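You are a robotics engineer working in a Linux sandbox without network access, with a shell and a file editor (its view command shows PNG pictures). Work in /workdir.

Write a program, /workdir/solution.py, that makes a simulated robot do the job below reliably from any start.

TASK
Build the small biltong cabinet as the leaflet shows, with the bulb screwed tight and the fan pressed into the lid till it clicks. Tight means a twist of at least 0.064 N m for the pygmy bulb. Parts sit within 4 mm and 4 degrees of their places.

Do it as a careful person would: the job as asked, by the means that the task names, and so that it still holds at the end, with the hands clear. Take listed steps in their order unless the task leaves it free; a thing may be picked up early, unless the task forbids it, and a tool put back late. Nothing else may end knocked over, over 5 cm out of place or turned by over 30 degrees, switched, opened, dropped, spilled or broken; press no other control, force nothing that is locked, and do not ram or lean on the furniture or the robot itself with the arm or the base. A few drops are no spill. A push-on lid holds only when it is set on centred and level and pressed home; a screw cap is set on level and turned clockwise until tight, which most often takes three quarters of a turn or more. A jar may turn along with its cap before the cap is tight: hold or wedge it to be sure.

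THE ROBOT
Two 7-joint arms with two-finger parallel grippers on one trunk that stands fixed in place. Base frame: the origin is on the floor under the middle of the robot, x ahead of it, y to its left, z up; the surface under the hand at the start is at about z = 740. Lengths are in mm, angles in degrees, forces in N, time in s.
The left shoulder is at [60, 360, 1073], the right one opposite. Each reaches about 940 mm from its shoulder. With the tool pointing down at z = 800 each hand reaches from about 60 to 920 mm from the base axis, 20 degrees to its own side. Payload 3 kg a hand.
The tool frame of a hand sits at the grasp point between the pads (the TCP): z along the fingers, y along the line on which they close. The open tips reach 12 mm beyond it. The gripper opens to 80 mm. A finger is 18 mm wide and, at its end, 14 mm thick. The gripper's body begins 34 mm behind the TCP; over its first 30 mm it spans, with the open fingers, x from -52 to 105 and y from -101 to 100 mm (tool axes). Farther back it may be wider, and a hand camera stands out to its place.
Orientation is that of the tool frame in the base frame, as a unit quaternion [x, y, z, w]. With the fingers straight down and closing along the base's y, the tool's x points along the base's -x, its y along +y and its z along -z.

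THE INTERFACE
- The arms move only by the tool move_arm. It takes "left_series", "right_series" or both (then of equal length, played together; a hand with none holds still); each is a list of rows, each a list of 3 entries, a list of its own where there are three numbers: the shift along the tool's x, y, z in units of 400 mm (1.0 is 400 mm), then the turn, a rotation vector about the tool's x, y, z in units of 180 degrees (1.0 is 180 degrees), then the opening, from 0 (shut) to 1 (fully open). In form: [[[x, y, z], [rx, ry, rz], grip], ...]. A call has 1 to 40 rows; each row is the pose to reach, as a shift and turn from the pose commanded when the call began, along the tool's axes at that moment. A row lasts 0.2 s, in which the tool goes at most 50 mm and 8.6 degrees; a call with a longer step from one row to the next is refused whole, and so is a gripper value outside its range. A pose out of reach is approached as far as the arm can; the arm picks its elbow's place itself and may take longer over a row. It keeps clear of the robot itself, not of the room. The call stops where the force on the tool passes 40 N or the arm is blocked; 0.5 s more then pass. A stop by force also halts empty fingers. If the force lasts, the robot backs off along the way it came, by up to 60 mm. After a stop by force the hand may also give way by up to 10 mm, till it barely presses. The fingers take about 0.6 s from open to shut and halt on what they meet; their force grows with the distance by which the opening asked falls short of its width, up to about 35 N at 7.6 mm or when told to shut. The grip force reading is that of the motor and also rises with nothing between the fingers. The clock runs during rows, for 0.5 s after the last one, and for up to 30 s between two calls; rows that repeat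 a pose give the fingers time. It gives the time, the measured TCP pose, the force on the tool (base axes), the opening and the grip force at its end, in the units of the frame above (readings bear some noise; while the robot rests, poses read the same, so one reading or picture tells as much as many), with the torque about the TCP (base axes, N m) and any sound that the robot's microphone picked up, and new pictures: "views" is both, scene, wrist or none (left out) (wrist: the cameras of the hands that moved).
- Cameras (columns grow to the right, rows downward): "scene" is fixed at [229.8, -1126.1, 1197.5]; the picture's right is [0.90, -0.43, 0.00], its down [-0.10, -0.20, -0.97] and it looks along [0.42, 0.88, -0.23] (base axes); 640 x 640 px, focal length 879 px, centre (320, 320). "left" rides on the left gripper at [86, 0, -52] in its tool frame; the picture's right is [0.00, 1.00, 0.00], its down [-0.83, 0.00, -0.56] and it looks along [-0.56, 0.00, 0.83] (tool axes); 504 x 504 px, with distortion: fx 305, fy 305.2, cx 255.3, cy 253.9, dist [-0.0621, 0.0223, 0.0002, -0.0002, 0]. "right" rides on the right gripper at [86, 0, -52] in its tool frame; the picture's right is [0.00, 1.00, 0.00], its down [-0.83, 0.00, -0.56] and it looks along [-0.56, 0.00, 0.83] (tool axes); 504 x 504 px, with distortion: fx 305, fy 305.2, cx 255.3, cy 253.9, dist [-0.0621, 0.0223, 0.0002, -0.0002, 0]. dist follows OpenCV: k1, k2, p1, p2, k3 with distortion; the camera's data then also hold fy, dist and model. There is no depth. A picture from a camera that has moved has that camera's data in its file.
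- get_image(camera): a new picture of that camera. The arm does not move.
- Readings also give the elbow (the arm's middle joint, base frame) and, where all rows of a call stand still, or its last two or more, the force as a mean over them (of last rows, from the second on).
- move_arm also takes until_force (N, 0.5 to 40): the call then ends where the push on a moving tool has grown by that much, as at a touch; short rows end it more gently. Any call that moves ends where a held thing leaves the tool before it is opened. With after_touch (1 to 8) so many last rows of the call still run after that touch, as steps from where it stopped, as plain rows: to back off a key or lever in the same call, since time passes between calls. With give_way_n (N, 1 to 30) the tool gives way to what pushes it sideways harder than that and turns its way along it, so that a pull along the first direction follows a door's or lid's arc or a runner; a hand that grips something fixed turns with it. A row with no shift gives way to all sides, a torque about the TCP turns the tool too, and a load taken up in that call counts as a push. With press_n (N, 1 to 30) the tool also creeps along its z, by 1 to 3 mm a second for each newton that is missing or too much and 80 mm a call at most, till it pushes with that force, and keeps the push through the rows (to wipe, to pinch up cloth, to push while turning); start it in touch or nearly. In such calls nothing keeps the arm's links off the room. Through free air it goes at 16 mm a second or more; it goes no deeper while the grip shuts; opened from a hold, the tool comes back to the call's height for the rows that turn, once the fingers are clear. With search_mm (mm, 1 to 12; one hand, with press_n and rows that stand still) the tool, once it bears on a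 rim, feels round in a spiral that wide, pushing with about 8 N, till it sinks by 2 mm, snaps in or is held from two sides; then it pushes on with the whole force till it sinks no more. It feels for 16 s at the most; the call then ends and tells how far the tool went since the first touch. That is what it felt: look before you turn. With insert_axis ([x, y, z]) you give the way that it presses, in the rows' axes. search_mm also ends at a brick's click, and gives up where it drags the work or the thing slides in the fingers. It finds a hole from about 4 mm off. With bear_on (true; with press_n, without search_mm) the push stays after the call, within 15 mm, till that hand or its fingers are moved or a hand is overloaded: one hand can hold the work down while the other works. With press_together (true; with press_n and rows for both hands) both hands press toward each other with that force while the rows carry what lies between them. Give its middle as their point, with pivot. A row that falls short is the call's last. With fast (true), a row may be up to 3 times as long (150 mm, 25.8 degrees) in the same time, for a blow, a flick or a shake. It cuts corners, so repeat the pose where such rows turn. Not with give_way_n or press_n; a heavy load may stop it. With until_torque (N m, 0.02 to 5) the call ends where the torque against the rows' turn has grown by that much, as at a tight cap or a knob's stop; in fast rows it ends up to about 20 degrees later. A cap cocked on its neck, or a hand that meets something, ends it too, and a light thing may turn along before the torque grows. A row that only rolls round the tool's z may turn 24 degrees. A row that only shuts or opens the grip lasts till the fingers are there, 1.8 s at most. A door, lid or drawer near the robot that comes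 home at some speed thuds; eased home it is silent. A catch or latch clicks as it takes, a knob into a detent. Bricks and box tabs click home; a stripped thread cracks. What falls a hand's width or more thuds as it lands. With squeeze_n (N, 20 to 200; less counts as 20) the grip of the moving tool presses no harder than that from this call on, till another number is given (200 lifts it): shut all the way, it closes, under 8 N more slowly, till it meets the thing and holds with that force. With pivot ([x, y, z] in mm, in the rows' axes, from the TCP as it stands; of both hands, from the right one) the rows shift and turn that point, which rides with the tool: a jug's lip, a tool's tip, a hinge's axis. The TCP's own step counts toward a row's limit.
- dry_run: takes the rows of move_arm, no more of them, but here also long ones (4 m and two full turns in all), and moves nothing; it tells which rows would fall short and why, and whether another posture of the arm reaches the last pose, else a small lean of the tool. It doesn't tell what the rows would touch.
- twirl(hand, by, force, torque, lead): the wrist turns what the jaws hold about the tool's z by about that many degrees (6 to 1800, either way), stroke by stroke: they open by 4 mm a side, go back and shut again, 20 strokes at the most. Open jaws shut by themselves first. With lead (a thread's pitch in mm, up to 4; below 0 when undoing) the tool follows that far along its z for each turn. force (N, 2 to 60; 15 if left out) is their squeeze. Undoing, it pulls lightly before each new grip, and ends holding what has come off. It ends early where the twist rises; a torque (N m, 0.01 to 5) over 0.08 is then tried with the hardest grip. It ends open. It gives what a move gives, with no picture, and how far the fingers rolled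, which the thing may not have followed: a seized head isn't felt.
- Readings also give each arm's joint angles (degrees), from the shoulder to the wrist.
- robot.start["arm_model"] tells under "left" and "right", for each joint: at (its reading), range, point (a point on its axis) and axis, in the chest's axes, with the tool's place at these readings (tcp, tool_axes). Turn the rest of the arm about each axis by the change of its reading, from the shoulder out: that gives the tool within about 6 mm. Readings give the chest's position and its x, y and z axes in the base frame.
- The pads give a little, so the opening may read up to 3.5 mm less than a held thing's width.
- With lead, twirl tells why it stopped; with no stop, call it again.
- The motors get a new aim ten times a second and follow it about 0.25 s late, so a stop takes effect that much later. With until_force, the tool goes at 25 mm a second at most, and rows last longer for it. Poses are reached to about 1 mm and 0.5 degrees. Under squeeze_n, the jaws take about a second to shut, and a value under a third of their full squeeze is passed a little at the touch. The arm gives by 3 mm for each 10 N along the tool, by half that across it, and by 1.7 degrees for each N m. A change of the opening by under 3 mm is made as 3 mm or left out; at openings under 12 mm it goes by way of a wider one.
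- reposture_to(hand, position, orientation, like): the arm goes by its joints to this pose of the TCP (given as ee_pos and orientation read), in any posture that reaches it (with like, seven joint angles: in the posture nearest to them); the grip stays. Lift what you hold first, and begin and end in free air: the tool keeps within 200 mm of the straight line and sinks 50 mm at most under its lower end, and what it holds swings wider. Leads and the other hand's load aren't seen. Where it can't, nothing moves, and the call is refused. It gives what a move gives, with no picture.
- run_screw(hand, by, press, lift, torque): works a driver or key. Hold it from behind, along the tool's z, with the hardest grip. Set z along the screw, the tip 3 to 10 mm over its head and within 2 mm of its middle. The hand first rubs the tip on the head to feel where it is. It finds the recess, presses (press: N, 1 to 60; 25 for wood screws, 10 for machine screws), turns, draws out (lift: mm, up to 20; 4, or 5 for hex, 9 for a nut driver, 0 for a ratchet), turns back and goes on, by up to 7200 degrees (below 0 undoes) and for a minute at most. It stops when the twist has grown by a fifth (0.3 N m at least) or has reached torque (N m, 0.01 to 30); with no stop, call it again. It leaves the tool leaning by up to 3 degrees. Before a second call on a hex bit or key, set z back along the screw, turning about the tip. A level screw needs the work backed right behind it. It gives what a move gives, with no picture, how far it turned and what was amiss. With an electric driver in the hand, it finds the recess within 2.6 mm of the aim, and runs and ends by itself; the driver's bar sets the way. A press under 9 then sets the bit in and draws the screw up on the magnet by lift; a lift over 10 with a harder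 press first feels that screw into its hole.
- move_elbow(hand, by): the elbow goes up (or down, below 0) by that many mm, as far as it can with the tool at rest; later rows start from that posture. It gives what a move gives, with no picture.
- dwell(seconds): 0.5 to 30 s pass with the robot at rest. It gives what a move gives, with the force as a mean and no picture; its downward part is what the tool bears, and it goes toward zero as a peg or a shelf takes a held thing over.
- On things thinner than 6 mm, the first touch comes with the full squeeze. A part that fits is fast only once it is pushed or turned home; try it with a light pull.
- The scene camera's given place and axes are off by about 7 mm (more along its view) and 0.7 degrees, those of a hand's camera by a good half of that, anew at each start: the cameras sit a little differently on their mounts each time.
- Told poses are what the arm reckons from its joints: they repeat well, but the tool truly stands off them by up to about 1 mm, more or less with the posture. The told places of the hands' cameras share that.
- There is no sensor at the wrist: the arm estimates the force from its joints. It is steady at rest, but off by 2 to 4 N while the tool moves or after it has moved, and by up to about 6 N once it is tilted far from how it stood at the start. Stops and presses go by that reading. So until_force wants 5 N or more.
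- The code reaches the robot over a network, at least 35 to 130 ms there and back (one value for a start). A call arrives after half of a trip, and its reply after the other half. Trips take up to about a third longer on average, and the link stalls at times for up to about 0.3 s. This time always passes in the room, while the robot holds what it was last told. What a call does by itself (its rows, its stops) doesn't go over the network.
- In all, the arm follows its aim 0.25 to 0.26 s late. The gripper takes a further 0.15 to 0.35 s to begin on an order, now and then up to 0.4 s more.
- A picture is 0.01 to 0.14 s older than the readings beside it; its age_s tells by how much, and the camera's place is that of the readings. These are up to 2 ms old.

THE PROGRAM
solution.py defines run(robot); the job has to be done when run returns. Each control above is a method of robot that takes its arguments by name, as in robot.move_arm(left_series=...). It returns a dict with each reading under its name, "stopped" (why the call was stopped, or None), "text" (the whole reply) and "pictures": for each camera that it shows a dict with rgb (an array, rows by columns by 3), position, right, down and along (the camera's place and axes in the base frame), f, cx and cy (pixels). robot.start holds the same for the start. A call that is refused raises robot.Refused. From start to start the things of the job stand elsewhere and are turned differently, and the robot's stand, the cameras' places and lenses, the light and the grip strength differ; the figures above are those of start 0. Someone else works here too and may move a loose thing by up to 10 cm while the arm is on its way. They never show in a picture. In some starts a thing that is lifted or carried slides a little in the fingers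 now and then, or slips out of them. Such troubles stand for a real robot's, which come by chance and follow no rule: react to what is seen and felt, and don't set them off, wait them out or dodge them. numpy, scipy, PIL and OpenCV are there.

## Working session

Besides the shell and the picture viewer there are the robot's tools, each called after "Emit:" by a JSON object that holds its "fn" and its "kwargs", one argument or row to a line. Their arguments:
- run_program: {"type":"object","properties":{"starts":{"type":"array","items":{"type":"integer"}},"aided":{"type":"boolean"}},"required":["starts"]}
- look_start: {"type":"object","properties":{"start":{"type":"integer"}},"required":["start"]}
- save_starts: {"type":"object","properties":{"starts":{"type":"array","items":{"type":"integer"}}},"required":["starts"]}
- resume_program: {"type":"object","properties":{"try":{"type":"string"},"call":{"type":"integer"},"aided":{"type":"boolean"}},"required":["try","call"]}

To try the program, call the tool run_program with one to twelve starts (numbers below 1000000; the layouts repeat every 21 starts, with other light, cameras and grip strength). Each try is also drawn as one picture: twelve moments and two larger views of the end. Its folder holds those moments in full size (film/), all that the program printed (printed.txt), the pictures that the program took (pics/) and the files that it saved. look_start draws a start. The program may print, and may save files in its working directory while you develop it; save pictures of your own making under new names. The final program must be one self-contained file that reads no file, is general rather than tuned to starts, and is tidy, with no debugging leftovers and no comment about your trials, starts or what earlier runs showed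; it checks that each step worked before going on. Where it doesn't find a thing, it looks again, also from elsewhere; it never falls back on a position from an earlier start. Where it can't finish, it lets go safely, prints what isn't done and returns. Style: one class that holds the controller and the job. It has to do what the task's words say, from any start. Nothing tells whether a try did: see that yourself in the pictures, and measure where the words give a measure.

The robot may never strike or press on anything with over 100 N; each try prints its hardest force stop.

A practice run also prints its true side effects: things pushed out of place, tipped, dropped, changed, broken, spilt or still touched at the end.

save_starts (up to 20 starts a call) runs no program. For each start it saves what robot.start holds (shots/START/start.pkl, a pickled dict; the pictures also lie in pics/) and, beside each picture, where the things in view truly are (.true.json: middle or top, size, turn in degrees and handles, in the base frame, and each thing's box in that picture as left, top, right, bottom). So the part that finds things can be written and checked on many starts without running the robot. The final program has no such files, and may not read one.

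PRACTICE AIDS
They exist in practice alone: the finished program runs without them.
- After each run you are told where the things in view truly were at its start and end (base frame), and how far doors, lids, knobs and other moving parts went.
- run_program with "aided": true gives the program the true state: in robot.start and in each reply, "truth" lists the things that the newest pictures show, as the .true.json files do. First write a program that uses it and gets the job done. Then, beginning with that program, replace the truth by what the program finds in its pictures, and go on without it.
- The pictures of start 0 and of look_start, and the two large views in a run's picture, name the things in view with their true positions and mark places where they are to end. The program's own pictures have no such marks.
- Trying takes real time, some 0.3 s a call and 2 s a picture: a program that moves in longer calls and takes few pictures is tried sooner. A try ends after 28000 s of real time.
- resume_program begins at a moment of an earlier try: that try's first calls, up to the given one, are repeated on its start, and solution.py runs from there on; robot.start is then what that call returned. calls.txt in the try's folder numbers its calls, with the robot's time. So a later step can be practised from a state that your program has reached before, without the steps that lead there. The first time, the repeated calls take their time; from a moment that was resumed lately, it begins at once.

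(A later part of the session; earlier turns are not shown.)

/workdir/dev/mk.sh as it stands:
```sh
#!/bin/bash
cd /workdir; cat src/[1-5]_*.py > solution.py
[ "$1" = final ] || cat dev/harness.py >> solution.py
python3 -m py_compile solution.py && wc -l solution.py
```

```bash
cd /workdir && sed -n 1,320p src/5_job.py
```

```text
    # ------------------------------------------------------------------ finding the parts

    def missing(self, part):
        """How many of a kind are neither built in nor known to lie somewhere."""
        needed = sum(name == part.name for name, _, _ in STEPS) or 1
        return needed - sum(other is part for other, _ in self.loose + self.built)

    def scan(self, views, parts):
        """Note the missing parts that the pictures show where nothing else is known to be, the surest first."""
        hits = [(quality - part.sure, view, part, pose) for view in views for part in parts if self.missing(part)
                for pose, quality in self.search(view, part, TABLE + part.rest, self.missing(part))]
        for margin, view, part, pose in sorted(hits, key=lambda hit: -hit[0]):
            if margin > -0.15 and self.missing(part) and self.is_vacant(part, pose):
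                pose, quality = self.fit_resting(view, part, pose, 12, 2)
                if quality * self.prominence(view, part, pose) > part.sure and self.is_vacant(part, pose):
                    self.loose.append((part, pose))

    def is_vacant(self, part, pose, margin=6, share=0.1):
        """Whether less than a share of the part would lie within a margin of any known thing, or in a thin one's place."""
        bulk = self.apply(pose, part.bulk)
        return all(np.mean(self.outside(at @ other.box, bulk) < max(margin, 7 - min(other.size[:2]))) < share
                   for other, at in self.things())

    def sweep(self, stations):
        views = []
        for hand, position, heading, pitch in stations:
            self.travel(hand, self.frame(position) @ self.attitude(heading, pitch))
            views.append(self.look(hand))
        return views

    def survey(self):
        """Sweep over the table, from other sides each time, till no part is missing."""
        parts = [self.parts[name] for name in HANDLING]
        for stations in SWEEPS:
            if any(self.missing(part) for part in parts):
                self.scan(self.sweep(stations), parts)
        self.racks = [(part.rack, pose) for part, pose in self.loose if part.rack]

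    def views_round(self, target, distance):
        hand = "left" if target[1] > 60 else "right"
        self.opening[hand] = 80
        return [self.view_from(hand, target, distance, turn) for turn in (-70, 0, 70)]

    def recover(self, part):
        """Find a part that has gone astray, however it lies: first about where it was last, then all over the table."""
        last = self.lost.get(part.name)
        for stations in [None] * (last is not None) + SWEEPS:
            views = self.sweep(stations) if stations else self.views_round((*self.centre(part, last)[:2], TABLE + 30), 340)
            standing = [pose for view in views for pose, _ in self.search(view, part, TABLE + part.rest)[:1]]
            hits = [self.fit_free(views, part, pose) for pose in standing + [last] * (last is not None)]
            tried = []
            for guess, quality in sorted(hits + self.search_fallen(views, part), key=lambda hit: -hit[1]):
                middle = self.centre(part, guess)
                if len(tried) < 3 and quality > PLAUSIBLE and self.is_vacant(part, guess, -1, 0.3) \
                        and all(norm(middle - other) > 20 for other in tried):
                    tried.append(middle)
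                    if self.confirm(part, guess):
                        return self.lost.pop(part.name, None)
        raise LookupError(f"no {part.name} is to be seen")

    def confirm(self, part, guess):
        """Look closely at what may be the part, or the part another way round, and note it if it is."""
        views = self.views_round(self.centre(part, guess), 160 + part.radii.max())
        turns = [(0, 0, 0)] * 2 + [(0, 180, 0)] * 2 + {"clear panel": [(0, 90, 0)] * 2, "post": [(0, 0, 45)]}.get(part.name, [])
        pose, quality = max((self.fit_free(views, part, guess @ self.turned(part, turn)) for turn in turns),
                            key=lambda fit: fit[1])
        found = quality > 0.8 * part.sure and self.is_vacant(part, pose, -1, 0.3)
        if found:
            self.loose.append((part, self.settled(part, pose)))
        return found

    def settled(self, part, pose):
        """A measured pose, made level and set on the table where it is nearly so."""
        poses = [pose @ end for end in part.ends]
        if part.name == "rod" or not part.symmetry:
            poses = [pose @ self.frame(turn=np.eye(3)[0 if part.symmetry else 2] * turn) for turn in range(360)]
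        pose = max(poses, key=lambda pose: pose[2, 2] + pose[2, 1] * (not part.symmetry))
        axis = np.abs(pose[2, :3]).argmax()
        tilt = np.degrees(np.cross(np.eye(3)[axis] * np.sign(pose[2, axis]), pose[2, :3]))
        if norm(tilt) < 4:
            pose = pose @ self.turned(part, -tilt)
        gap = self.apply(pose, part.bulk)[:, 2].min() - TABLE
        return self.raised(pose, -gap * (gap < 3.5))

    def landmark(self):
        """What shows best of the cabinet as far as it is built, and its place in it."""
        places = {part.name: place for part, place in self.built}
        if "lid" in places:
            return self.parts["lid"], places["lid"]
        return self.parts["base" if self.missing_in_cabinet("post") else "frame"], np.eye(4)

    def missing_in_cabinet(self, name):
        return sum(step[0] == name for step in STEPS) - sum(part.name == name for part, _ in self.built)

    def see_cabinet(self, view):
        """Measure anew where the cabinet stands. Tells whether the picture shows it about where it was."""
        part, place = self.landmark()
        pose, quality = self.fit_resting(view, part, self.cabinet @ place, 7, 3)
        if quality > 0.8 * part.sure:
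            self.cabinet = pose @ inv(place)
        return quality > 0.8 * part.sure

    def find_cabinet(self, hand):
        """Look at the cabinet from above, from several sides if need be, and search for it if it was moved."""
        part, place = self.landmark()
        for turn in (0, 50, -50):
            view = self.view_from(hand, self.apply(self.cabinet @ place, (0, 0, part.top)), 250, turn)
            if self.see_cabinet(view):
                return
            built, self.built = self.built, []
            hits = self.search(view, part, (self.cabinet @ place)[2, 3])
            self.built = built
            for pose, quality in hits[:1]:
                if quality > part.sure:
                    self.cabinet = self.nearest_turn(part, pose, self.cabinet @ place) @ inv(place)
                    return
        raise RuntimeError("the cabinet is not to be seen")

    def nearest_turn(self, part, pose, wanted):
        """Of the poses that look the same, the one that is turned most like the wanted one."""
        turn = self.yaw_of(inv(pose) @ wanted)
        return pose @ self.frame(turn=(0, 0, turn - self.wrapped(turn, part.symmetry or 1e-3)))

    def calibrate(self, hand):
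        """Find how a camera truly sits on its mount, from views of the base and of the hand's own pads."""
        base, views = self.parts["base"], []
        self.opening[hand] = 80
        self.find_cabinet(hand)
        for distance, heading, pitch, roll in CALIBRATION_VIEWS:
            attitude = self.attitude(self.bearing(hand, self.cabinet) + heading, pitch, roll)
            pose = self.aimed(hand, self.apply(self.cabinet, (0, 0, base.top)), distance, attitude)
            if self.room(hand, pose, self.obstacles(self.things())) > 30:
                self.go(hand, pose)
                views.append(self.look(hand))
        spread = np.array([10, 10, 2, 0, 0, 3, 8, 8, 8, 1.5, 1.5, 1.5])
        shape = self.moved(self.cabinet, base.shape)
        sights = [(view, shape, self.screens(view, base, self.cabinet), True) for view in views]
        x = self.refine(sights, self.cabinet, spread, (8, 5, 3, 2), np.zeros(12))
        sights += [(view, self.moved(view.tool, self.pad_borders(hand)), [], False) for view in views[:4]]
        x = self.refine(sights, self.cabinet, spread, (6, 4, 3, 2, 1.5), x)
        pose, rough = self.cabinet @ self.frame(x[:3], x[3:6]), self.mount_error[hand]
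        self.mount_error[hand] = rough @ self.frame(x[6:9], x[9:])
        if min(self.quality([view], base, pose) for view in views) < PLAUSIBLE:
            self.mount_error[hand] = rough
            raise RuntimeError("the pictures of the base disagree")
        self.cabinet = pose

    # ------------------------------------------------------------------ picking up and letting go

    def grasps(self, part, pose):
        """The ways to take a part. One that is tipped may be taken from its side, to be stood up and taken again."""
        offset, height, turn = part.grip
        axis, most = part.lean
        leans = [(lean * axis, lean * (1 - axis), False) for lean in np.linspace(-most, most, 2 * (most // 3) + 1)]
        if not self.is_upright(pose) and part.name in ("post", "shield", "bulb"):
            leans += [(-pitch, 0, True) for pitch in range(10, 80, 5)]
        for hand, end, heading, (pitch, roll, regrip) in product(SHOULDER, part.ends, range(0, 360, turn), leans):
            pivot = self.frame(turn=(0, 0, heading)) @ self.frame((-offset, 0, height - 8 * regrip))
            tool = end @ pivot @ self.attitude(0, pitch, roll)
            if (pose @ tool)[2, 2] < 0.1:
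                lowest = self.apply(pose @ tool @ self.finger_box(part.jaws[0]), CORNERS)[:, 2].min()
                back = self.frame((0, 0, -np.clip(max(TABLE + 2 - lowest, 5 * regrip), 0, 9) * (lowest > TABLE - 12)))
                shut = pivot @ self.attitude(0, pitch) @ back
                cost = self.strain(hand, pose @ tool, part.heading) + 2 * abs(roll) + 10 * regrip
                yield SimpleNamespace(part=part, hand=hand, tool=tool @ back, held=inv(shut), pivot=inv(shut) @ pivot,
                                      cost=cost + (8 * part.hands.index(hand) if hand in part.hands else 150),
                                      regrip=regrip, heading=-1.8 * ROLL_MIDDLE[hand] if regrip else part.heading)

    def choose_grasp(self, part, pose):
        """The easiest way to take a part that keeps clear of the other things; None if there is none."""
        others, racks, own = (self.obstacles(things) for things in (self.things(), self.racks, [(part, pose)]))
        fingers = self.finger_box(part.jaws[1])
        best = SimpleNamespace(cost=1e3)
        for way in sorted(self.grasps(part, pose), key=lambda way: way.cost):
            if way.cost < best.cost:
                tool = pose @ way.tool
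                gap = min(self.room(way.hand, tool, own) + 4, self.room(way.hand, tool, others) - 5,
                          self.clearance(tool, [fingers], others) + 3)
                way.cost += 2 * max(0, 15 - gap) + 100 * (gap < 4) if gap > -3 else np.inf
                way.cost += 8 * max(0, -self.room(way.hand, tool, racks, fingers))
                if way.cost < best.cost and (self.is_upright(pose) or self.gets_to(way.hand, tool)):
                    best = way
        return best if best.cost < 1e3 else None

    def gets_to(self, hand, tool):
        """Whether the arm can come down from aloft to a leaning tool pose."""
        state = self.split(hand, tool)
        if norm(state[3:5]) < 25:
            return True
        aloft = self.in_reach(hand, self.frame((*state[:2], TRAVEL_HEIGHT)) @ self.attitude(state[5]))
        return self.can_follow(hand, self.path(hand, aloft, 100)[::-4][::-1] + [tool @ self.frame((0, 0, -45)), tool])

    def standoff(self, part):
        """How far from its grasp the hand stands to see a part whole."""
        return max(part.top - part.grip[1], 0) + 55 + 0.5 * norm(part.size[:2])

    def next_loose(self, part):
        """The pose of the loose part of a kind to take next: a stray one first, and else the nearest."""
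        if part.name in self.lost or not any(other is part for other, _ in self.loose):
            self.recover(part)
        ranks = {k: (self.is_laid_out(part, pose), norm(pose[:3, 3] - SHOULDER[part.hands[0]]))
                 for k, (other, pose) in enumerate(self.loose) if other is part}
        return self.loose.pop(min(ranks, key=ranks.get))[1]

    def is_laid_out(self, part, pose):
        return self.is_upright(pose) and abs(pose[2, 3] - TABLE - part.rest) < 4

    def see_loose(self, view, part, pose):
        """A closer measurement of a loose part. From afar, a post's turn can hardly be told; nor edge on, a panel's end."""
        turns = (0, 12, -12, 24, -24, 36, -36) if part.name == "post" else [0]
        shift = (2.5 if "panel" in part.name else 15, 15)
        fits = [self.fit_resting(view, part, pose @ self.frame(turn=(0, 0, turn)), shift, 7) for turn in turns]
        return max(fits, key=lambda fit: fit[1])

    def fetch(self, part):
        """Get a part into a hand the way it is fitted, standing it up or drawing it out first if it has fallen."""
        for _ in range(10):
            pose = self.next_loose(part)
            self.lost[part.name] = pose
            way = self.choose_grasp(part, pose)
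            if not way:
                self.slide_out(part, pose)
            elif self.pick(way, pose):
                if not way.regrip:
                    return
                self.free_hands()
        raise LookupError(f"the {part.name} can't be taken")

    def pick(self, way, pose):
        """Pick up a part, looking before the hand goes down and again before it shuts. Tells whether it is held."""
        hand, part, stands = way.hand, way.part, self.is_upright(pose)
        width, self.opening[hand], squeeze = part.jaws
        back = way.tool @ self.frame((0, 0, -self.standoff(part) if stands else -45))
        self.travel(hand, pose @ back)
        if stands:
            view, expected = self.look(hand), pose
            pose, quality = self.see_loose(view, part, expected)
            if quality < 0.7 * part.sure:
                return self.look_again(view, part)
            if norm(self.turn_of(inv(expected) @ pose)) > 8:
                self.loose.append((part, pose))
                del self.lost[part.name]
                return False
            self.go(hand, self.in_reach(hand, pose @ back))
        if self.close_in(way, pose):
            self.set_jaws(hand, 0, squeeze_n=squeeze)
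            if abs(self.width[hand] - width) < 3:
                self.load, way.origin = way, pose if stands else self.stand_for(way)
                del self.lost[part.name]
                self.go(hand, self.raised(self.tool[hand], 40), 15)
                return True
            self.set_jaws(hand, part.jaws[1])
        self.go(hand, self.in_reach(hand, pose @ back), 20)
        return False

    def look_again(self, view, part):
        """A part that is not where it was may stand elsewhere in the same picture."""
        known = len(self.loose)
        self.scan([view] * (part.rest == 0), [part])
        if len(self.loose) > known:
            del self.lost[part.name]
        return False

    def stand_for(self, way):
        """Where a part that was picked up tipped can be stood: the bulb in its socket, a panel in its rack."""
        part = way.part
        if part.name == "bulb":
            return self.raised(self.cabinet, STEPS[0][1][2] + part.stop)
        places = [pose for rack, pose in self.racks if rack is part.rack and "panel" in part.name and self.is_vacant(part, pose)]
        return (places + [self.frame((*STAGE[way.hand], TABLE + part.size[1] * (part.name == "rod")))])[0]

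    def slide_out(self, part, pose):
        """Draw a part that can't be gripped into the open under the fingertips, and a flat panel on to the table's edge."""
        hand, middle = "left", self.centre(part, pose)
        if "panel" not in part.name or abs(pose[2, 1]) < 0.5:
            raise LookupError(f"the {part.name} can't be reached")
        way_out = CLEARING - middle[:2]
        stops = [(middle[:2] + way_out * min(1, 160 / norm(way_out)), 0)]
        spots = list(product((0, -30, 30), (84, 50, 118, 20, 148)))
        if middle[2] < TABLE + 5 and norm(way_out) < 95:
            turn = self.wrapped(OVERHANG[1] - np.degrees(np.arctan2(pose[1, 2], pose[0, 2])), 360 / len(part.ends))
            stops, spots = [(CLEARING, 0), (CLEARING, turn), (OVERHANG[0], turn)], spots[:1]
        moves = [self.frame((*place, middle[2]), (0, 0, turn)) @ self.frame(-middle) for place, turn in stops]
        points, best = self.obstacles(self.things()), (np.inf, None)
        for (x, z), heading, pitch in product(spots, range(0, 360, 10), (0, -20, 20)):
            tool = self.frame(self.apply(pose, (x, 0, z))) @ self.attitude(heading, pitch) @ self.frame((0, 0, -14))
            tools = [tool] + [move @ tool for move in moves]
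            cost = sum(self.strain(hand, tool, 0) for tool in tools) + 0.3 * np.hypot(x, z - 84) + 150 * abs(tool[:3, 1] @ pose[:3, 1])
            if cost < best[0] and min(self.room(hand, tool, points) for tool in tools) > 8:
                best = cost, tool
        if best[1] is None:
            raise LookupError(f"the {part.name} can't be reached")
        self.opening[hand] = 44
        self.travel(hand, self.raised(best[1], 25))
        if self.move(hand, self.raised(best[1], -25), 2, until_force=6):
            grip = self.tool[hand]
            for move in moves:
                goal = move @ grip
                if self.move(hand, self.raised(goal, self.tool[hand][2, 3] - goal[2, 3]), 10, press_n=8):
                    break
            self.lost[part.name] = self.tool[hand] @ inv(grip) @ pose
        self.go(hand, self.raised(self.tool[hand], 40), 15)

    def close_in(self, way, pose):
        """Bring the open fingers round a part. Tells whether they got there and it still stands between them."""
        hand, part, grasp = way.hand, way.part, pose @ way.tool
        self.move(hand, grasp @ self.frame((0, 0, -max(part.top - part.grip[1], 0) - 22)), 5, until_force=8)
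        self.move(hand, grasp, 4, until_force=8)
        if norm(self.tool[hand][:3, 3] - grasp[:3, 3]) > 4:
            return False
        return part.rest > 0 or self.fit_resting(self.look(hand), part, pose, 4, 2)[1] > PLAUSIBLE

    def see_load(self, view):
        """Measure how the load lies in the fingers. The further it seems to have slid down, the clearer that must be."""
        load, part, fits = self.load, self.load.part, []
        for slide, leeway, doubt in ((0, 1, 0), (5, 2.5, 0.05), (19, 5, 0.08)):
            if slide < part.bulk[:, 2].max() - part.grip[1] + 15:
                spread = np.array(part.play) * (1, 1, leeway, 1, 1 if "panel" in part.name else leeway, 1)
                pose, quality = self.fit([view], part, self.raised(self.load_pose(), -slide), spread, view.tool @ load.pivot)
                fits.append((quality - doubt, pose))
```

```bash
cd /workdir && sed -n 320,601p src/5_job.py; cat dev/harness.py
```

```text
                fits.append((quality - doubt, pose))
        quality, pose = max(fits, key=lambda fit: fit[0])
        if quality > PLAUSIBLE:
            load.held = inv(view.tool) @ pose
        return quality > PLAUSIBLE

    def has_swung(self, view):
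        """Whether a held panel has turned in the fingers. Seen edge on, only the taper of its long edges tells."""
        load, spread = self.load, np.r_[0, 0.5, 0, 0.2, 15, 0.3, np.zeros(6)]
        edges = self.moved(view.tool @ load.held, load.part.shape[np.abs(load.part.shape[:, 2, 1]) > 0.9])
        x = self.refine([(view, edges, view.gripper, True)], view.tool @ load.pivot, spread, (4, 3, 2, 2, 1.5, 1.5), np.zeros(12))
        if abs(x[4]) > 2.8:
            load.held = load.pivot @ self.frame(turn=(0, x[4], 0)) @ inv(load.pivot) @ load.held
        return abs(x[4]) > 2.8

    def load_pose(self):
        return self.tool[self.load.hand] @ self.load.held

    def height_over(self, seat):
        return self.load_pose()[2, 3] - seat[2, 3]

    def sink(self, seat, height, force, step=1.5):
        """Lower the load to a height over its seat. Tells whether it touched something on the way."""
        hand, drop = self.load.hand, self.height_over(seat) - height
        return drop > 0 and self.move(hand, self.raised(self.tool[hand], -drop), step, until_force=force)

    def let_go(self):
        """Open, and rise to where the camera sees the part."""
        hand, part, self.load = self.load.hand, self.load.part, None
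        self.set_jaws(hand, part.jaws[1])
        self.go(hand, self.raised(self.tool[hand], 35), 12)
        self.go(hand, self.in_reach(hand, self.raised(self.tool[hand], self.standoff(part) - 35)))

    def put_down(self, place):
        """Stand the load at a place."""
        load = self.load
        place = self.easiest_turn(place)
        self.travel(load.hand, self.raised(place, 40) @ inv(load.held))
        self.see_load(self.look(load.hand))
        self.go(load.hand, self.raised(place, 40) @ inv(load.held), 15)
        for force in (7, 12):
            self.sink(place, 12, force, 4) or self.sink(place, -10, force)
            if self.height_over(place) < 12:
                self.let_go()
                return place
        raise RuntimeError(f"something is in the way of the {load.part.name}")

    # ------------------------------------------------------------------ fitting a part

    def easiest_turn(self, seat):
        """Of the ways round in which the load fits its seat, the one that suits the arm."""
        load = self.load
        seats = [seat @ self.frame(turn=(0, 0, turn)) for turn in range(0, 360, load.part.symmetry or 10)]
        seats.sort(key=lambda seat: self.strain(load.hand, seat @ inv(load.held), load.heading))
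        return next((seat for seat in seats if self.gets_to(load.hand, self.raised(seat, -30) @ inv(load.held))), seats[0])

    def between_supports(self, view, part, seat):
        """A seat, corrected by where the two posts or panels that take the part's ends truly stand."""
        kind, support = ("end panel", "end panel") if part.name == "rod" else ("post", "post top")
        poses = [pose for other, pose in self.things() if other.name == kind]
        poses = sorted(poses, key=lambda pose: norm(pose[:2, 3] - seat[:2, 3]))[:2]
        shifts = []
        for pose in poses:
            found, quality = self.fit([view], self.parts[support], pose, (2, 2, 0, 0, 0, 0))
            shifts.append((found - pose)[:3, 3] * (quality > 0.8 * self.parts[support].sure))
        span = poses[1][:3, 3] - poses[0][:3, 3]
        turn = np.degrees(np.cross(span, shifts[1] - shifts[0])[2] / (span @ span))
        return self.frame(np.mean(shifts, axis=0)) @ seat @ self.frame(turn=(0, 0, turn))

    def inspect(self, place):
        """Carry the load to where the camera sees both it and the cabinet; measure both, and tell the seat."""
        load = self.load
        outward, up = load.part.overlook
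        for _ in range(3):
            aside = self.frame(outward * self.unit(place[:3, 3] * (1, 1, 0)) + (0, 0, up))
            self.travel(load.hand, self.cabinet @ aside @ place @ inv(load.held))
            view = self.look(load.hand)
            if not self.see_load(view) and load.part.name == "bulb":
                raise RuntimeError("the bulb is askew in the fingers")
            if load.part.name == "lid":
                return self.cabinet @ place
            if self.see_cabinet(view):
                if load.part.name in ("end panel", "clear panel", "rod"):
                    return self.between_supports(view, load.part, self.cabinet @ place)
                return self.cabinet @ place
            self.find_cabinet(load.hand)
        raise RuntimeError("the cabinet is hidden")

    def line_up(self, seat):
        """Bring the load true over its seat. Each correction ends going down, as the insertion will."""
        hand, part = self.load.hand, self.load.part
        over = self.raised(seat, part.rim + HOVER)
        self.go(hand, self.raised(over, max(0, self.height_over(over))) @ inv(self.load.held))
        self.go(hand, self.raised(over, 3) @ inv(self.load.held), 20)
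        ends = np.array([(-1, 0, 0), (1, 0, 0)]) * part.size[0] * (part.symmetry > 0)
        for attempt in range(6):
            pose = self.load_pose()
            turn = self.turn_of(over @ inv(pose))
            if attempt and np.abs(self.apply(over, ends) - self.apply(pose, ends))[:, :2].max() < part.tolerance:
                return
            turn *= np.abs(turn) > (0.35, 0.35, 0.1 if part.symmetry else 5)
            goal = self.frame(over[:3, 3], turn) @ self.frame(-pose[:3, 3]) @ self.tool[hand]
            self.play(hand, [self.raised(goal, height) for height in (6, 10, 7, 4, 2, 0)])

    def engages(self, seat):
        """Lower the load past the rim of its seat. Tells whether it went in."""
        load, part, is_panel = self.load, self.load.part, "panel" in self.load.part.name
        touched = self.sink(seat, part.rim - 6 - 3 * is_panel, 7)
        caught = self.height_over(seat) - part.rim
        if touched and caught > -2.5:  # the touch tells better than the eye how low it hangs in the fingers
            load.held = inv(self.tool[load.hand]) @ self.raised(self.load_pose(), -caught)
        if is_panel and self.has_swung(self.look(load.hand)):  # caught by one corner, it gives way without a push
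            return False
        return caught < -2.5

    def slides_home(self, seat):
        """Lower an engaged load, with more force where it sticks. Tells whether it came to rest in its seat."""
        part = self.load.part
        for force in (8, 12, 18):
            touched = self.sink(seat, part.stop + 12, force, 4) or self.sink(seat, part.stop - 9, force)
            if self.height_over(seat) < part.stop + 3.5:
                return touched
        return self.height_over(seat) < part.rim / 2

    def set_in(self, place):
        """Set the load into its place, aiming anew and a little aside after each miss. Tells the seat."""
        hand, part = self.load.hand, self.load.part
        place = inv(self.cabinet) @ self.easiest_turn(self.cabinet @ place)
        for aside in ((0, 0), (0, 0), (1, 0), (-1, 0), (0, 1), (0, -1), (2, 0), (-2, 0), (0, 2), (0, -2)):
            seat = self.inspect(place)
            self.line_up(seat @ self.frame(1.5 * part.tolerance * np.array((*aside, 0))))
            if self.engages(seat) and self.slides_home(seat):
                return seat
            self.go(hand, self.raised(self.tool[hand], part.rim + 15 - self.height_over(seat)), 10)
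        raise RuntimeError(f"the {part.name} doesn't go in")

    def screw_tight(self):
        """Turn the bulb in till a twist well over the one asked for no longer moves it."""
        load = self.load
        self.play(load.hand, [self.tool[load.hand]] * 3, press_n=6)
        self.load, tight = None, 0
        for _ in range(6):
            reply = self.call("twirl", hand=load.hand, by=90 if tight else 720, force=15, torque=0.15, lead=2.8)
            tight = tight + 1 if "rose to the torque" in reply["text"] else 0
            if tight == 2:
                break
        self.load = load
        return tight == 2

    def press_till_click(self, seat):
        for force in (14, 22, 30):
            if not self.clicked():
                self.sink(seat, -14, force)

    def clicked(self):
        return "snap" in self.sounds or "click" in self.sounds

    def press_from_above(self, hand, part, pose, force):
        """Push a part that stands in its place down with the shut fingertips."""
        self.set_jaws(hand, 0)
        above = self.frame(self.apply(pose, (0, 0, part.top + 22))) @ self.attitude(self.split(hand, self.tool[hand])[5])
        self.fly(hand, self.raised(above, 20))
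        self.move(hand, self.raised(above, -32), 1.5, until_force=force)
        self.go(hand, self.in_reach(hand, self.raised(above, self.standoff(part) - 30)), 20)
        self.set_jaws(hand, part.jaws[1])

    def examine(self, hand, part, seat):
        """Look at a part that was let go, from more sides if it seems amiss: its pose, and how far off that is."""
        fits, place = [], inv(self.cabinet) @ seat
        for turn in (0, 60, -60):
            view = self.view_from(hand, self.apply(seat, (0, 0, part.top)), 250, turn) if turn else self.look(hand)
            if turn and part.name != "lid" and self.see_cabinet(view):
                seat = self.cabinet @ place
            pose, quality = self.fit([view], part, seat, (3, 3, 10, 1, 1, 3))
            offset = norm(self.apply(pose, part.bulk) - self.apply(seat, part.bulk), axis=1).mean()
            if quality > max(PLAUSIBLE, 0.6 * part.sure):
                if offset < 4:
                    return pose, offset
                fits.append((quality, pose, offset))
        if not fits:
            self.lost[part.name] = seat
            raise RuntimeError(f"the {part.name} is not where it was put")
        return max(fits, key=lambda fit: fit[0])[1:]

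    def install(self, part, place):
        """One of the leaflet's steps, checked by eye."""
        if part.name == "lid":
            self.find_cabinet(part.hands[0])
        self.fetch(part)
        hand, self.sounds = self.load.hand, ""
        seat = self.set_in(place)
        fast = True
        if part.name == "bulb":
            fast = self.screw_tight()
        if part.name == "fan":
            self.press_till_click(seat)
        self.let_go()
        if part.name == "fan":
            if not self.clicked():
                self.press_from_above(hand, part, seat, 30)
            fast = self.clicked()
        pose, offset = self.examine(hand, part, seat)
        if offset > 4 and part.top > 100:
            self.press_from_above(hand, part, pose, 15)
            pose, offset = self.examine(hand, part, seat)
        if offset > 4 or not fast:
            self.loose.append((part, pose))
            raise RuntimeError(f"the {part.name} doesn't sit right")
        self.built.append((part, place))

    # ------------------------------------------------------------------ the job

    def clear_site(self, margin):
        """Put the fan aside if it lies within so much of the cabinet's site."""
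        fan, site = self.parts["fan"], self.frame((*SITE, TABLE)) @ self.parts["base"].box
        if all(self.outside(site, pose[:3, 3]) < margin for part, pose in self.loose if part is fan):
            self.fetch(fan)
            self.loose.append((fan, self.put_down(self.frame((*SIDING, TABLE)))))

    def place_base(self):
        """Bring the base to the site, or back to it if someone has moved it."""
        base = self.parts["base"]
        if self.built:
            if norm(self.cabinet[:2, 3] - SITE) < 12 and abs(self.wrapped(self.yaw_of(self.cabinet), 180)) < 8:
                return
            self.loose.append((self.built.pop()[0], self.cabinet))
        self.fetch(base)
        self.cabinet = self.nearest_turn(base, self.put_down(self.frame((*SITE, TABLE))), np.eye(4))
        self.built.append((base, np.eye(4)))

    def attempt(self, action, *arguments):
        """Carry out a step; after a setback, start it afresh."""
        for remaining in (4, 3, 2, 1, 0):
            try:
                self.free_hands()
                return action(*arguments)
            except RuntimeError as setback:
                print(f"Setback: {setback}.")
                if not remaining:
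                    raise

    def free_hands(self):
        """Put a load back where it came from."""
        if self.load:
            part, origin = self.load.part, self.load.origin
            self.loose.append((part, self.put_down(origin)))

    def withdraw(self):
        """Leave the hands empty and clear of the work, whatever has gone wrong."""
        for _ in range(3):
            try:
                self.free_hands()
                for hand in SHOULDER:
                    self.park(hand)
                return
            except RuntimeError as setback:
                print(f"Setback: {setback}.")
                if self.load:
                    self.move(self.load.hand, self.raised(self.tool[self.load.hand], -200), 4, until_force=7)
                    self.let_go()

    def build(self):
        try:
            self.survey()
            self.attempt(self.clear_site, 40)
            self.attempt(self.place_base)
            for hand in SHOULDER:
                self.attempt(self.calibrate, hand)
                self.attempt(self.place_base)
            for name, position, turn in STEPS:
                if name == "post" and self.missing_in_cabinet(name) == len(SOCKETS):
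                    self.attempt(self.clear_site, 150)  # the hand needs that much room beside the posts
                self.attempt(self.install, self.parts[name], self.frame(position, (0, 0, turn)))
            print("The cabinet is built.")
        except (RuntimeError, LookupError) as setback:
            left = (["base"] + [name for name, _, _ in STEPS])[len(self.built):]
            print(f"Stopped, as {setback}. Not done: {', '.join(left)}.")
        self.withdraw()


def run(robot):
    CabinetBuilder(robot).build()


# ---------------- dev harness
import pickle, time, traceback, sys, builtins
np.set_printoptions(precision=1, suppress=True, linewidth=220)
NAMES={'cabinet base':'base','pygmy bulb':'bulb','slotted drip shield':'shield','grooved post':'post','notched end panel':'end panel','clear wide panel':'clear panel','hanging rod':'rod','cabinet lid':'lid','blue fan':'fan'}
def log(*a): builtins.print(*a,file=open('log.txt','a'))
def print(*a):
    log(*a)
    if not str(a[0]).startswith('Setback'): builtins.print(*a)
class Spy:
    def __init__(s, r): s.r=r; s.start=r.start; s.Refused=r.Refused; s.n=0; s.truth=None; s.t=0; s.B=None; s.inhand=None; s.fuse=None; s.verbose=0
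    def __getattr__(s, k):
        def f(**kw):
            if k=='dry_run':
                rep=s.r.dry_run(**kw); s.n+=1; log('   dry',rep['text'][:60]); return rep
            L=s.B and s.B.load; cut=False
            if L and k=='move_arm' and s.fuse is not None and L.hand+'_series' in kw:
                rows=kw[L.hand+'_series']; P=np.array([[0,0,0]]+[r[0] for r in rows])*400; d=np.cumsum(norm(np.diff(P,axis=0),axis=1))
                if d[-1]<s.fuse: s.fuse-=d[-1]
                else:
                    i=max(0,int(np.argmax(d>=s.fuse))-1); rows=(rows+[rows[-1]]*3)[:min(40,i+4)]; s.fuse=None; cut=True
                    kw=dict(kw); kw[L.hand+'_series']=[[a,b,min(1,(L.part.jaws[0]+10)/80) if j>=i else g] for j,(a,b,g) in enumerate(rows)]
            rep=getattr(s.r,k)(**kw); s.n+=1; s.t=rep.get('t',s.t)
            if cut: rep=dict(rep,stopped='(rig) the held thing left the tool')
            if k=='get_image': s.truth=rep.get('truth')
            else:
                h='left' if 'left_series' in kw or kw.get('hand')=='left' else 'right'
                if rep.get('heard'): log(f'   [{s.n}] t={s.t:.0f} HEARD',rep['heard'])
                if rep['stopped'] and 'as much as was asked' not in rep['stopped'] and 'twist' not in rep['stopped']: log(f'   [{s.n}] t={s.t:.0f} STOP',rep['stopped'][:120],rep[h+'_ee_pos'],rep[h+'_gripper_width'],rep[h+'_joint angles'] if 'blocked' in rep['stopped'] else '')
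                if kw.get('press_n',0)>6: log('   drag',s.B.tool[h][:3,3],'->',rep[h+'_ee_pos'],rep[h+'_ft_force'],s.B.split(h,s.B.tool[h])[3:])
                if k=='twirl': log('   twirl',rep.get('fingers rolled'),rep[h+'_ee_pos'],(rep['stopped'] or '')[-30:])
                s.last=rep
                if k=='reposture_to': log(f'   [{s.n}] REPOSTURE',s.B.joints[h],'->',rep[h+'_joint angles'])
                if (k=='move_arm' and not rep['stopped'] and norm((s.B.tool[h]@np.r_[np.array(kw[h+'_series'][-1][0])*400,1])[:3]-rep[h+'_ee_pos'])>4 and not kw.get('press_n')): log(f'   [{s.n}] SHORT',k,rep[h+'_ee_pos'],rep[h+'_joint angles'],rep['text'][:s.verbose].replace('\n',' '))
            L=s.B and s.B.load
            if L and k!='get_image' and 'left the tool' in str(rep['stopped']):
                s.r.dwell(seconds=1); s.n+=1
                for cam in('scene',L.hand):
                    r2=s.r.get_image(camera=cam); s.n+=1
                    cv2.imwrite(f'drop{s.n}_{cam}.png',r2['pictures'][cam]['rgb'][:,:,::-1])
                    log('   FELL',L.part.name,'from',L.origin[:3,3],'bottom',s.B.load_pose()[2,3].round(),[(t['centre'],t['tilt']) for t in r2.get('truth',[]) if NAMES.get(t['name'])==L.part.name and t['tilt']>3],cam)
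            elif L and rep.get('truth') and k!='get_image':
                T=s.B.frame(rep[L.hand+'_ee_pos'],Rotation.from_quat(rep[L.hand+'_orientation']).as_rotvec(degrees=True))
                tr=[t for t in rep['truth'] if NAMES.get(t['name'])==L.part.name]
                if tr:
                    t=min(tr,key=lambda t:norm(s.B.centre(L.part,T@L.held)-t['centre'])); c=s.B.apply(inv(T),t['centre'])
                    if not hasattr(L,'c'): L.c=c
                    if norm(c-L.c)>3: log(f"   [{s.n}] t={s.t:.0f} DRIFT {L.part.name}",c-L.c,'tilt',t['tilt'],'at',t['centre'],'tcp',T[:3,3],'w',rep[L.hand+'_gripper_width']); L.c=c
            return rep
        return f
class Dev(CabinetBuilder):
    nv=0
    def look(s, hand):
        v=super().look(hand); s.nv+=1; v.id=s.nv; v.truth=s.robot.truth
        cv2.imwrite(f'v{v.id:03d}.png', v.rgb.astype(np.uint8)[:,:,::-1])
        pickle.dump(dict({k:x for k,x in vars(v).items() if k not in('rgb','chroma')},grey=s.grey[hand],mount_error=dict(s.mount_error),width=dict(s.width),loose=[(p.name,P) for p,P in s.loose],built=[(p.name,P) for p,P in s.built],cabinet=s.cabinet,load=s.load and dict(vars(s.load),part=s.load.part.name),call=s.robot.n,mounts=s.mounts,greys=s.grey,opening=s.opening,racks=[(next(p.name for p in s.parts.values() if p.rack is r),P) for r,P in s.racks],lost=s.lost),open(f'v{v.id:03d}.pkl','wb'))
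        return v
    def vs(s, view, part, pose):
        n={'post top':'post'}.get(part.name,part.name)
        tr=[t for t in view.truth or [] if NAMES.get(t['name'])==n]
        if not tr: return ''
        zc={'base':28.5,'lid':16,'shield':38.5}.get(n,part.box[2,3]); c=s.apply(pose,(0,0,zc))
        t=min(tr,key=lambda t:norm(c-t['centre']))
        return f"err {c-t['centre']} tilt {t['tilt']}"+(f" dyaw {s.wrapped(s.yaw_of(pose)-t['yaw'],90):.1f}" if part.symmetry else '')
    def fit(s, views, part, pose, spread, pivot=None, slack=3):
        P,q=super().fit(views,part,pose,spread,pivot,slack); view=views[-1]
        who=sys._getframe(1).f_code.co_name
        if who=='attune': log('   pads q%.2f'%q,(P-pose)[:3,3]); return P,q
        if who=='fit_resting': who=sys._getframe(2).f_code.co_name
        pv=pose if pivot is None else pivot; d=inv(pv)@P@inv(pose)@pv
        pickle.dump((view.id,who,part.name,pose,spread,pivot,P,q),open('fits.pkl','ab'))
        if who=='see_load': s.qs.append(round(q,2))
        elif who not in('scan','search','<listcomp>','see_loose','search_fallen','fit_free','<genexpr>'): log(f'   v{view.id} {who} {part.name} q{q:.2f} at {P[:3,3]} d {d[:3,3]} {s.turn_of(d)}',s.vs(view,part,P))
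        return P,q
    def see_load(s, view):
        s.qs=[]; L=s.load; h=L.held
        try: return super().see_load(view)
        finally: d=inv(L.pivot)@L.held@inv(h)@L.pivot; log(f'   v{view.id} see_load {L.part.name} q',*s.qs,f'd {d[:3,3]} {s.turn_of(d)}',s.vs(view,L.part,view.tool@L.held))
    def see_loose(s, view, part, pose):
        P,q=super().see_loose(view,part,pose); log(f'   v{view.id} see_loose {part.name} q{q:.2f} at {P[:3,3]} d {(P-pose)[:3,3]} {s.turn_of(inv(pose)@P)}',s.vs(view,part,P)); return P,q
    def scan(s, views, parts):
        n=len(s.loose); super().scan(views,parts); log(f'   v{s.nv} scan:',*[f'{p.name}({P[0,3]:.0f},{P[1,3]:.0f},{P[2,3]:.0f})' for p,P in s.loose[n:]])
    def choose_grasp(s, part, pose, *a):
        w=super().choose_grasp(part,pose,*a)
        if w: st=s.split(w.hand,pose@w.tool); log(f'   grasp {part.name} {w.hand} {st} cost {w.cost:.0f} over {s.overreach(w.hand,pose@w.tool):.0f}')
        else: log('   no grasp',part.name,pose[:3,3])
        return w
    def sink(s, seat, height, force, step=1.5):
        h=super().sink(seat,height,force,step)
        if step<4 or h: log(f'   sink to {height:.1f} F{force}: {s.height_over(seat):.1f}',h,(inv(seat)@s.load_pose())[:2,3],s.robot.last[s.load.hand+'_ft_force'])
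        return h
    def set_jaws(s, hand, opening, **k):
        super().set_jaws(hand,opening,**k); log(f'   [{s.robot.n}] t={s.robot.t:.0f} jaws {opening} -> {s.width[hand]}',s.tool[hand][:3,3])
    def line_up(s, seat):
        n=s.robot.n; super().line_up(seat); d=inv(seat)@s.load_pose(); log(f'   lined up in {s.robot.n-n}',d[:3,3].round(2).tolist(),s.turn_of(d).round(2).tolist())
    def calibrate(s, hand):
        super().calibrate(hand); m=s.mount_error[hand]; log('   mount',hand,m[:3,3].round(2).tolist(),s.turn_of(m).round(2).tolist(),'cab',s.cabinet[:3,3],round(s.yaw_of(s.cabinet),2))
    def tell(s, part, P): return f'({s.centre(part,P).round().astype(int)}|{np.degrees(np.arccos(np.clip(P[2,2],-1,1))):.0f})'.replace(' ',',')
    def search_fallen(s, views, part):
        t0=time.time(); H=super().search_fallen(views,part); s.lastview=views[-1]
        log(f'   v{s.nv} search_fallen {part.name} {time.time()-t0:.0f}s',*[f'{q:.2f}{s.tell(part,P)}' for P,q in sorted(H,key=lambda h:-h[1])[:4]],'truth',{(*t['centre'],t['tilt']) for v in views for t in v.truth or [] if NAMES.get(t['name'])==part.name and t['tilt']>3}); return H
    def fit_free(s, views, part, pose):
        P,q=super().fit_free(views,part,pose); s.qs=getattr(s,'qs',[])+[round(q,2)]; s.lastview=views[-1]; return P,q
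    def confirm(s, part, guess):
        s.qs=[]; r=super().confirm(part,guess); log(f'   v{s.nv} confirm {s.tell(part,guess)} q',*s.qs,r,*([s.tell(part,s.loose[-1][1]),s.vs(s.lastview,part,s.loose[-1][1])] if r else [])); return r
    def slide_out(s, part, pose):
        super().slide_out(part,pose); log(f'   [{s.robot.n}] t={s.robot.t:.0f} slid',s.tell(part,pose),'->',s.tell(part,s.lost[part.name]))
    def has_swung(s, view):
        h=s.load.held; r=super().has_swung(view); log(f'   v{view.id} swung',r,s.turn_of(inv(h)@s.load.held),s.vs(view,s.load.part,s.load_pose())); return r
    def attempt(s, action, *a):
        log(f'== [{s.robot.n}] t={s.robot.t:.0f} real={time.time()-T0:.0f}',action.__name__,a and getattr(a[0],'name',a[0]),'J',*[np.round(j[:3]).astype(int) for j in s.joints.values()])
        return super().attempt(action,*a)
def run(robot):
    global T0; T0=time.time()
    try:
        R=Spy(robot); R.B=Dev(R); R.B.build()
    except Exception: print(traceback.format_exc()[-600:])
def A(x):
    if isinstance(x,tuple): return np.array(x[1])
    if isinstance(x,dict): return {k:A(v) for k,v in x.items()}
    if isinstance(x,list): return [A(v) for v in x]
    return x
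def restore(robot):
    global T0; T0=time.time(); R=Spy(robot); st=dict(robot.start)
    if not st.get('pictures') or len(st['pictures'])<3: st['pictures']={h:robot.get_image(camera=h)['pictures'][h] for h in SHOULDER}
    R.start=st; B=R.B=Dev(R)
    if 'STATE' in globals():
        d=A(STATE); B.mount_error=d['mount_error']; B.grey={h:np.float32(g) for h,g in d['greys'].items()}; B.mounts=d['mounts']; B.cabinet=d['cabinet']; B.opening=d['opening']
        B.loose=[(B.parts[n],P) for n,P in d['loose']]; B.built=[(B.parts[n],P) for n,P in d['built']]
        B.load=d['load'] and SimpleNamespace(**dict(d['load'],part=B.parts[d['load']['part']]))
        if hasattr(B,'racks'): B.racks=[(B.parts[n].rack,P) for n,P in d['racks']] if d['racks'] else [(p.rack,P) for p,P in B.loose if p.rest]+[(B.parts['post'].rack,B.frame((x,y,746))) for x in (738,802) for y in (353,417)]; B.lost=d.get('lost') or {}
    return B
```

```bash
cd /workdir && dev/mk.sh && cat dev/sum.sh && ls runs | tail -5 && cat dev/x2.py && cat dev/show.py
```

```text
1532 solution.py
#!/bin/bash
# usage: sum.sh runnumber
for d in /workdir/runs/$1_start*; do echo "## $(basename $d): $(tail -1 $d/log.txt | cut -c1-110)"; grep -E "Setback|FELL|HEARD|STOP|DRIFT|scan:$" $d/log.txt | grep -v "HEARD snap" | cut -c1-170 | sed 's/  */ /g' | uniq | head -${2:-12}; done
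029_start33
029_start36
029_start38
029_start40
030_start22
def steps(B,first,fuses):
    for (name,position,turn),fuse in zip(STEPS[first:],fuses):
        B.robot.fuse=fuse; n=len(B.built)
        try: B.attempt(B.install,B.parts[name],B.frame(position,(0,0,turn))); log('RESULT',name,fuse,'ok')
        except (RuntimeError,LookupError) as e:
            log('RESULT',name,fuse,'FAILED',e); B.robot.r.get_image(camera='scene'); B.lost.clear(); B.withdraw()
def run(robot):
    try:
        B=restore(robot); B.built.append((B.parts['post'],B.frame(STEPS[5][1])))
        steps(B,6,[200,None,200])
    except Exception: print(traceback.format_exc()[-900:])
from replay import *
# usage: show.py cols size run:view[:k] ...   draws the k-th (default last) logged fit of that view
B=base(); ims=[]
for a in sys.argv[3:]:
    run,i,*k=a.split(':'); v=load(B,run,int(i)); F=[f for f in fits(run) if f[0]==int(i)]; f=F[int(k[0]) if k else -1]
    ims.append(drawq(B,v,B.parts[f[2]],f[6],int(sys.argv[2]),f'{a} {f[1]}'))
grid(ims,int(sys.argv[1]))
```

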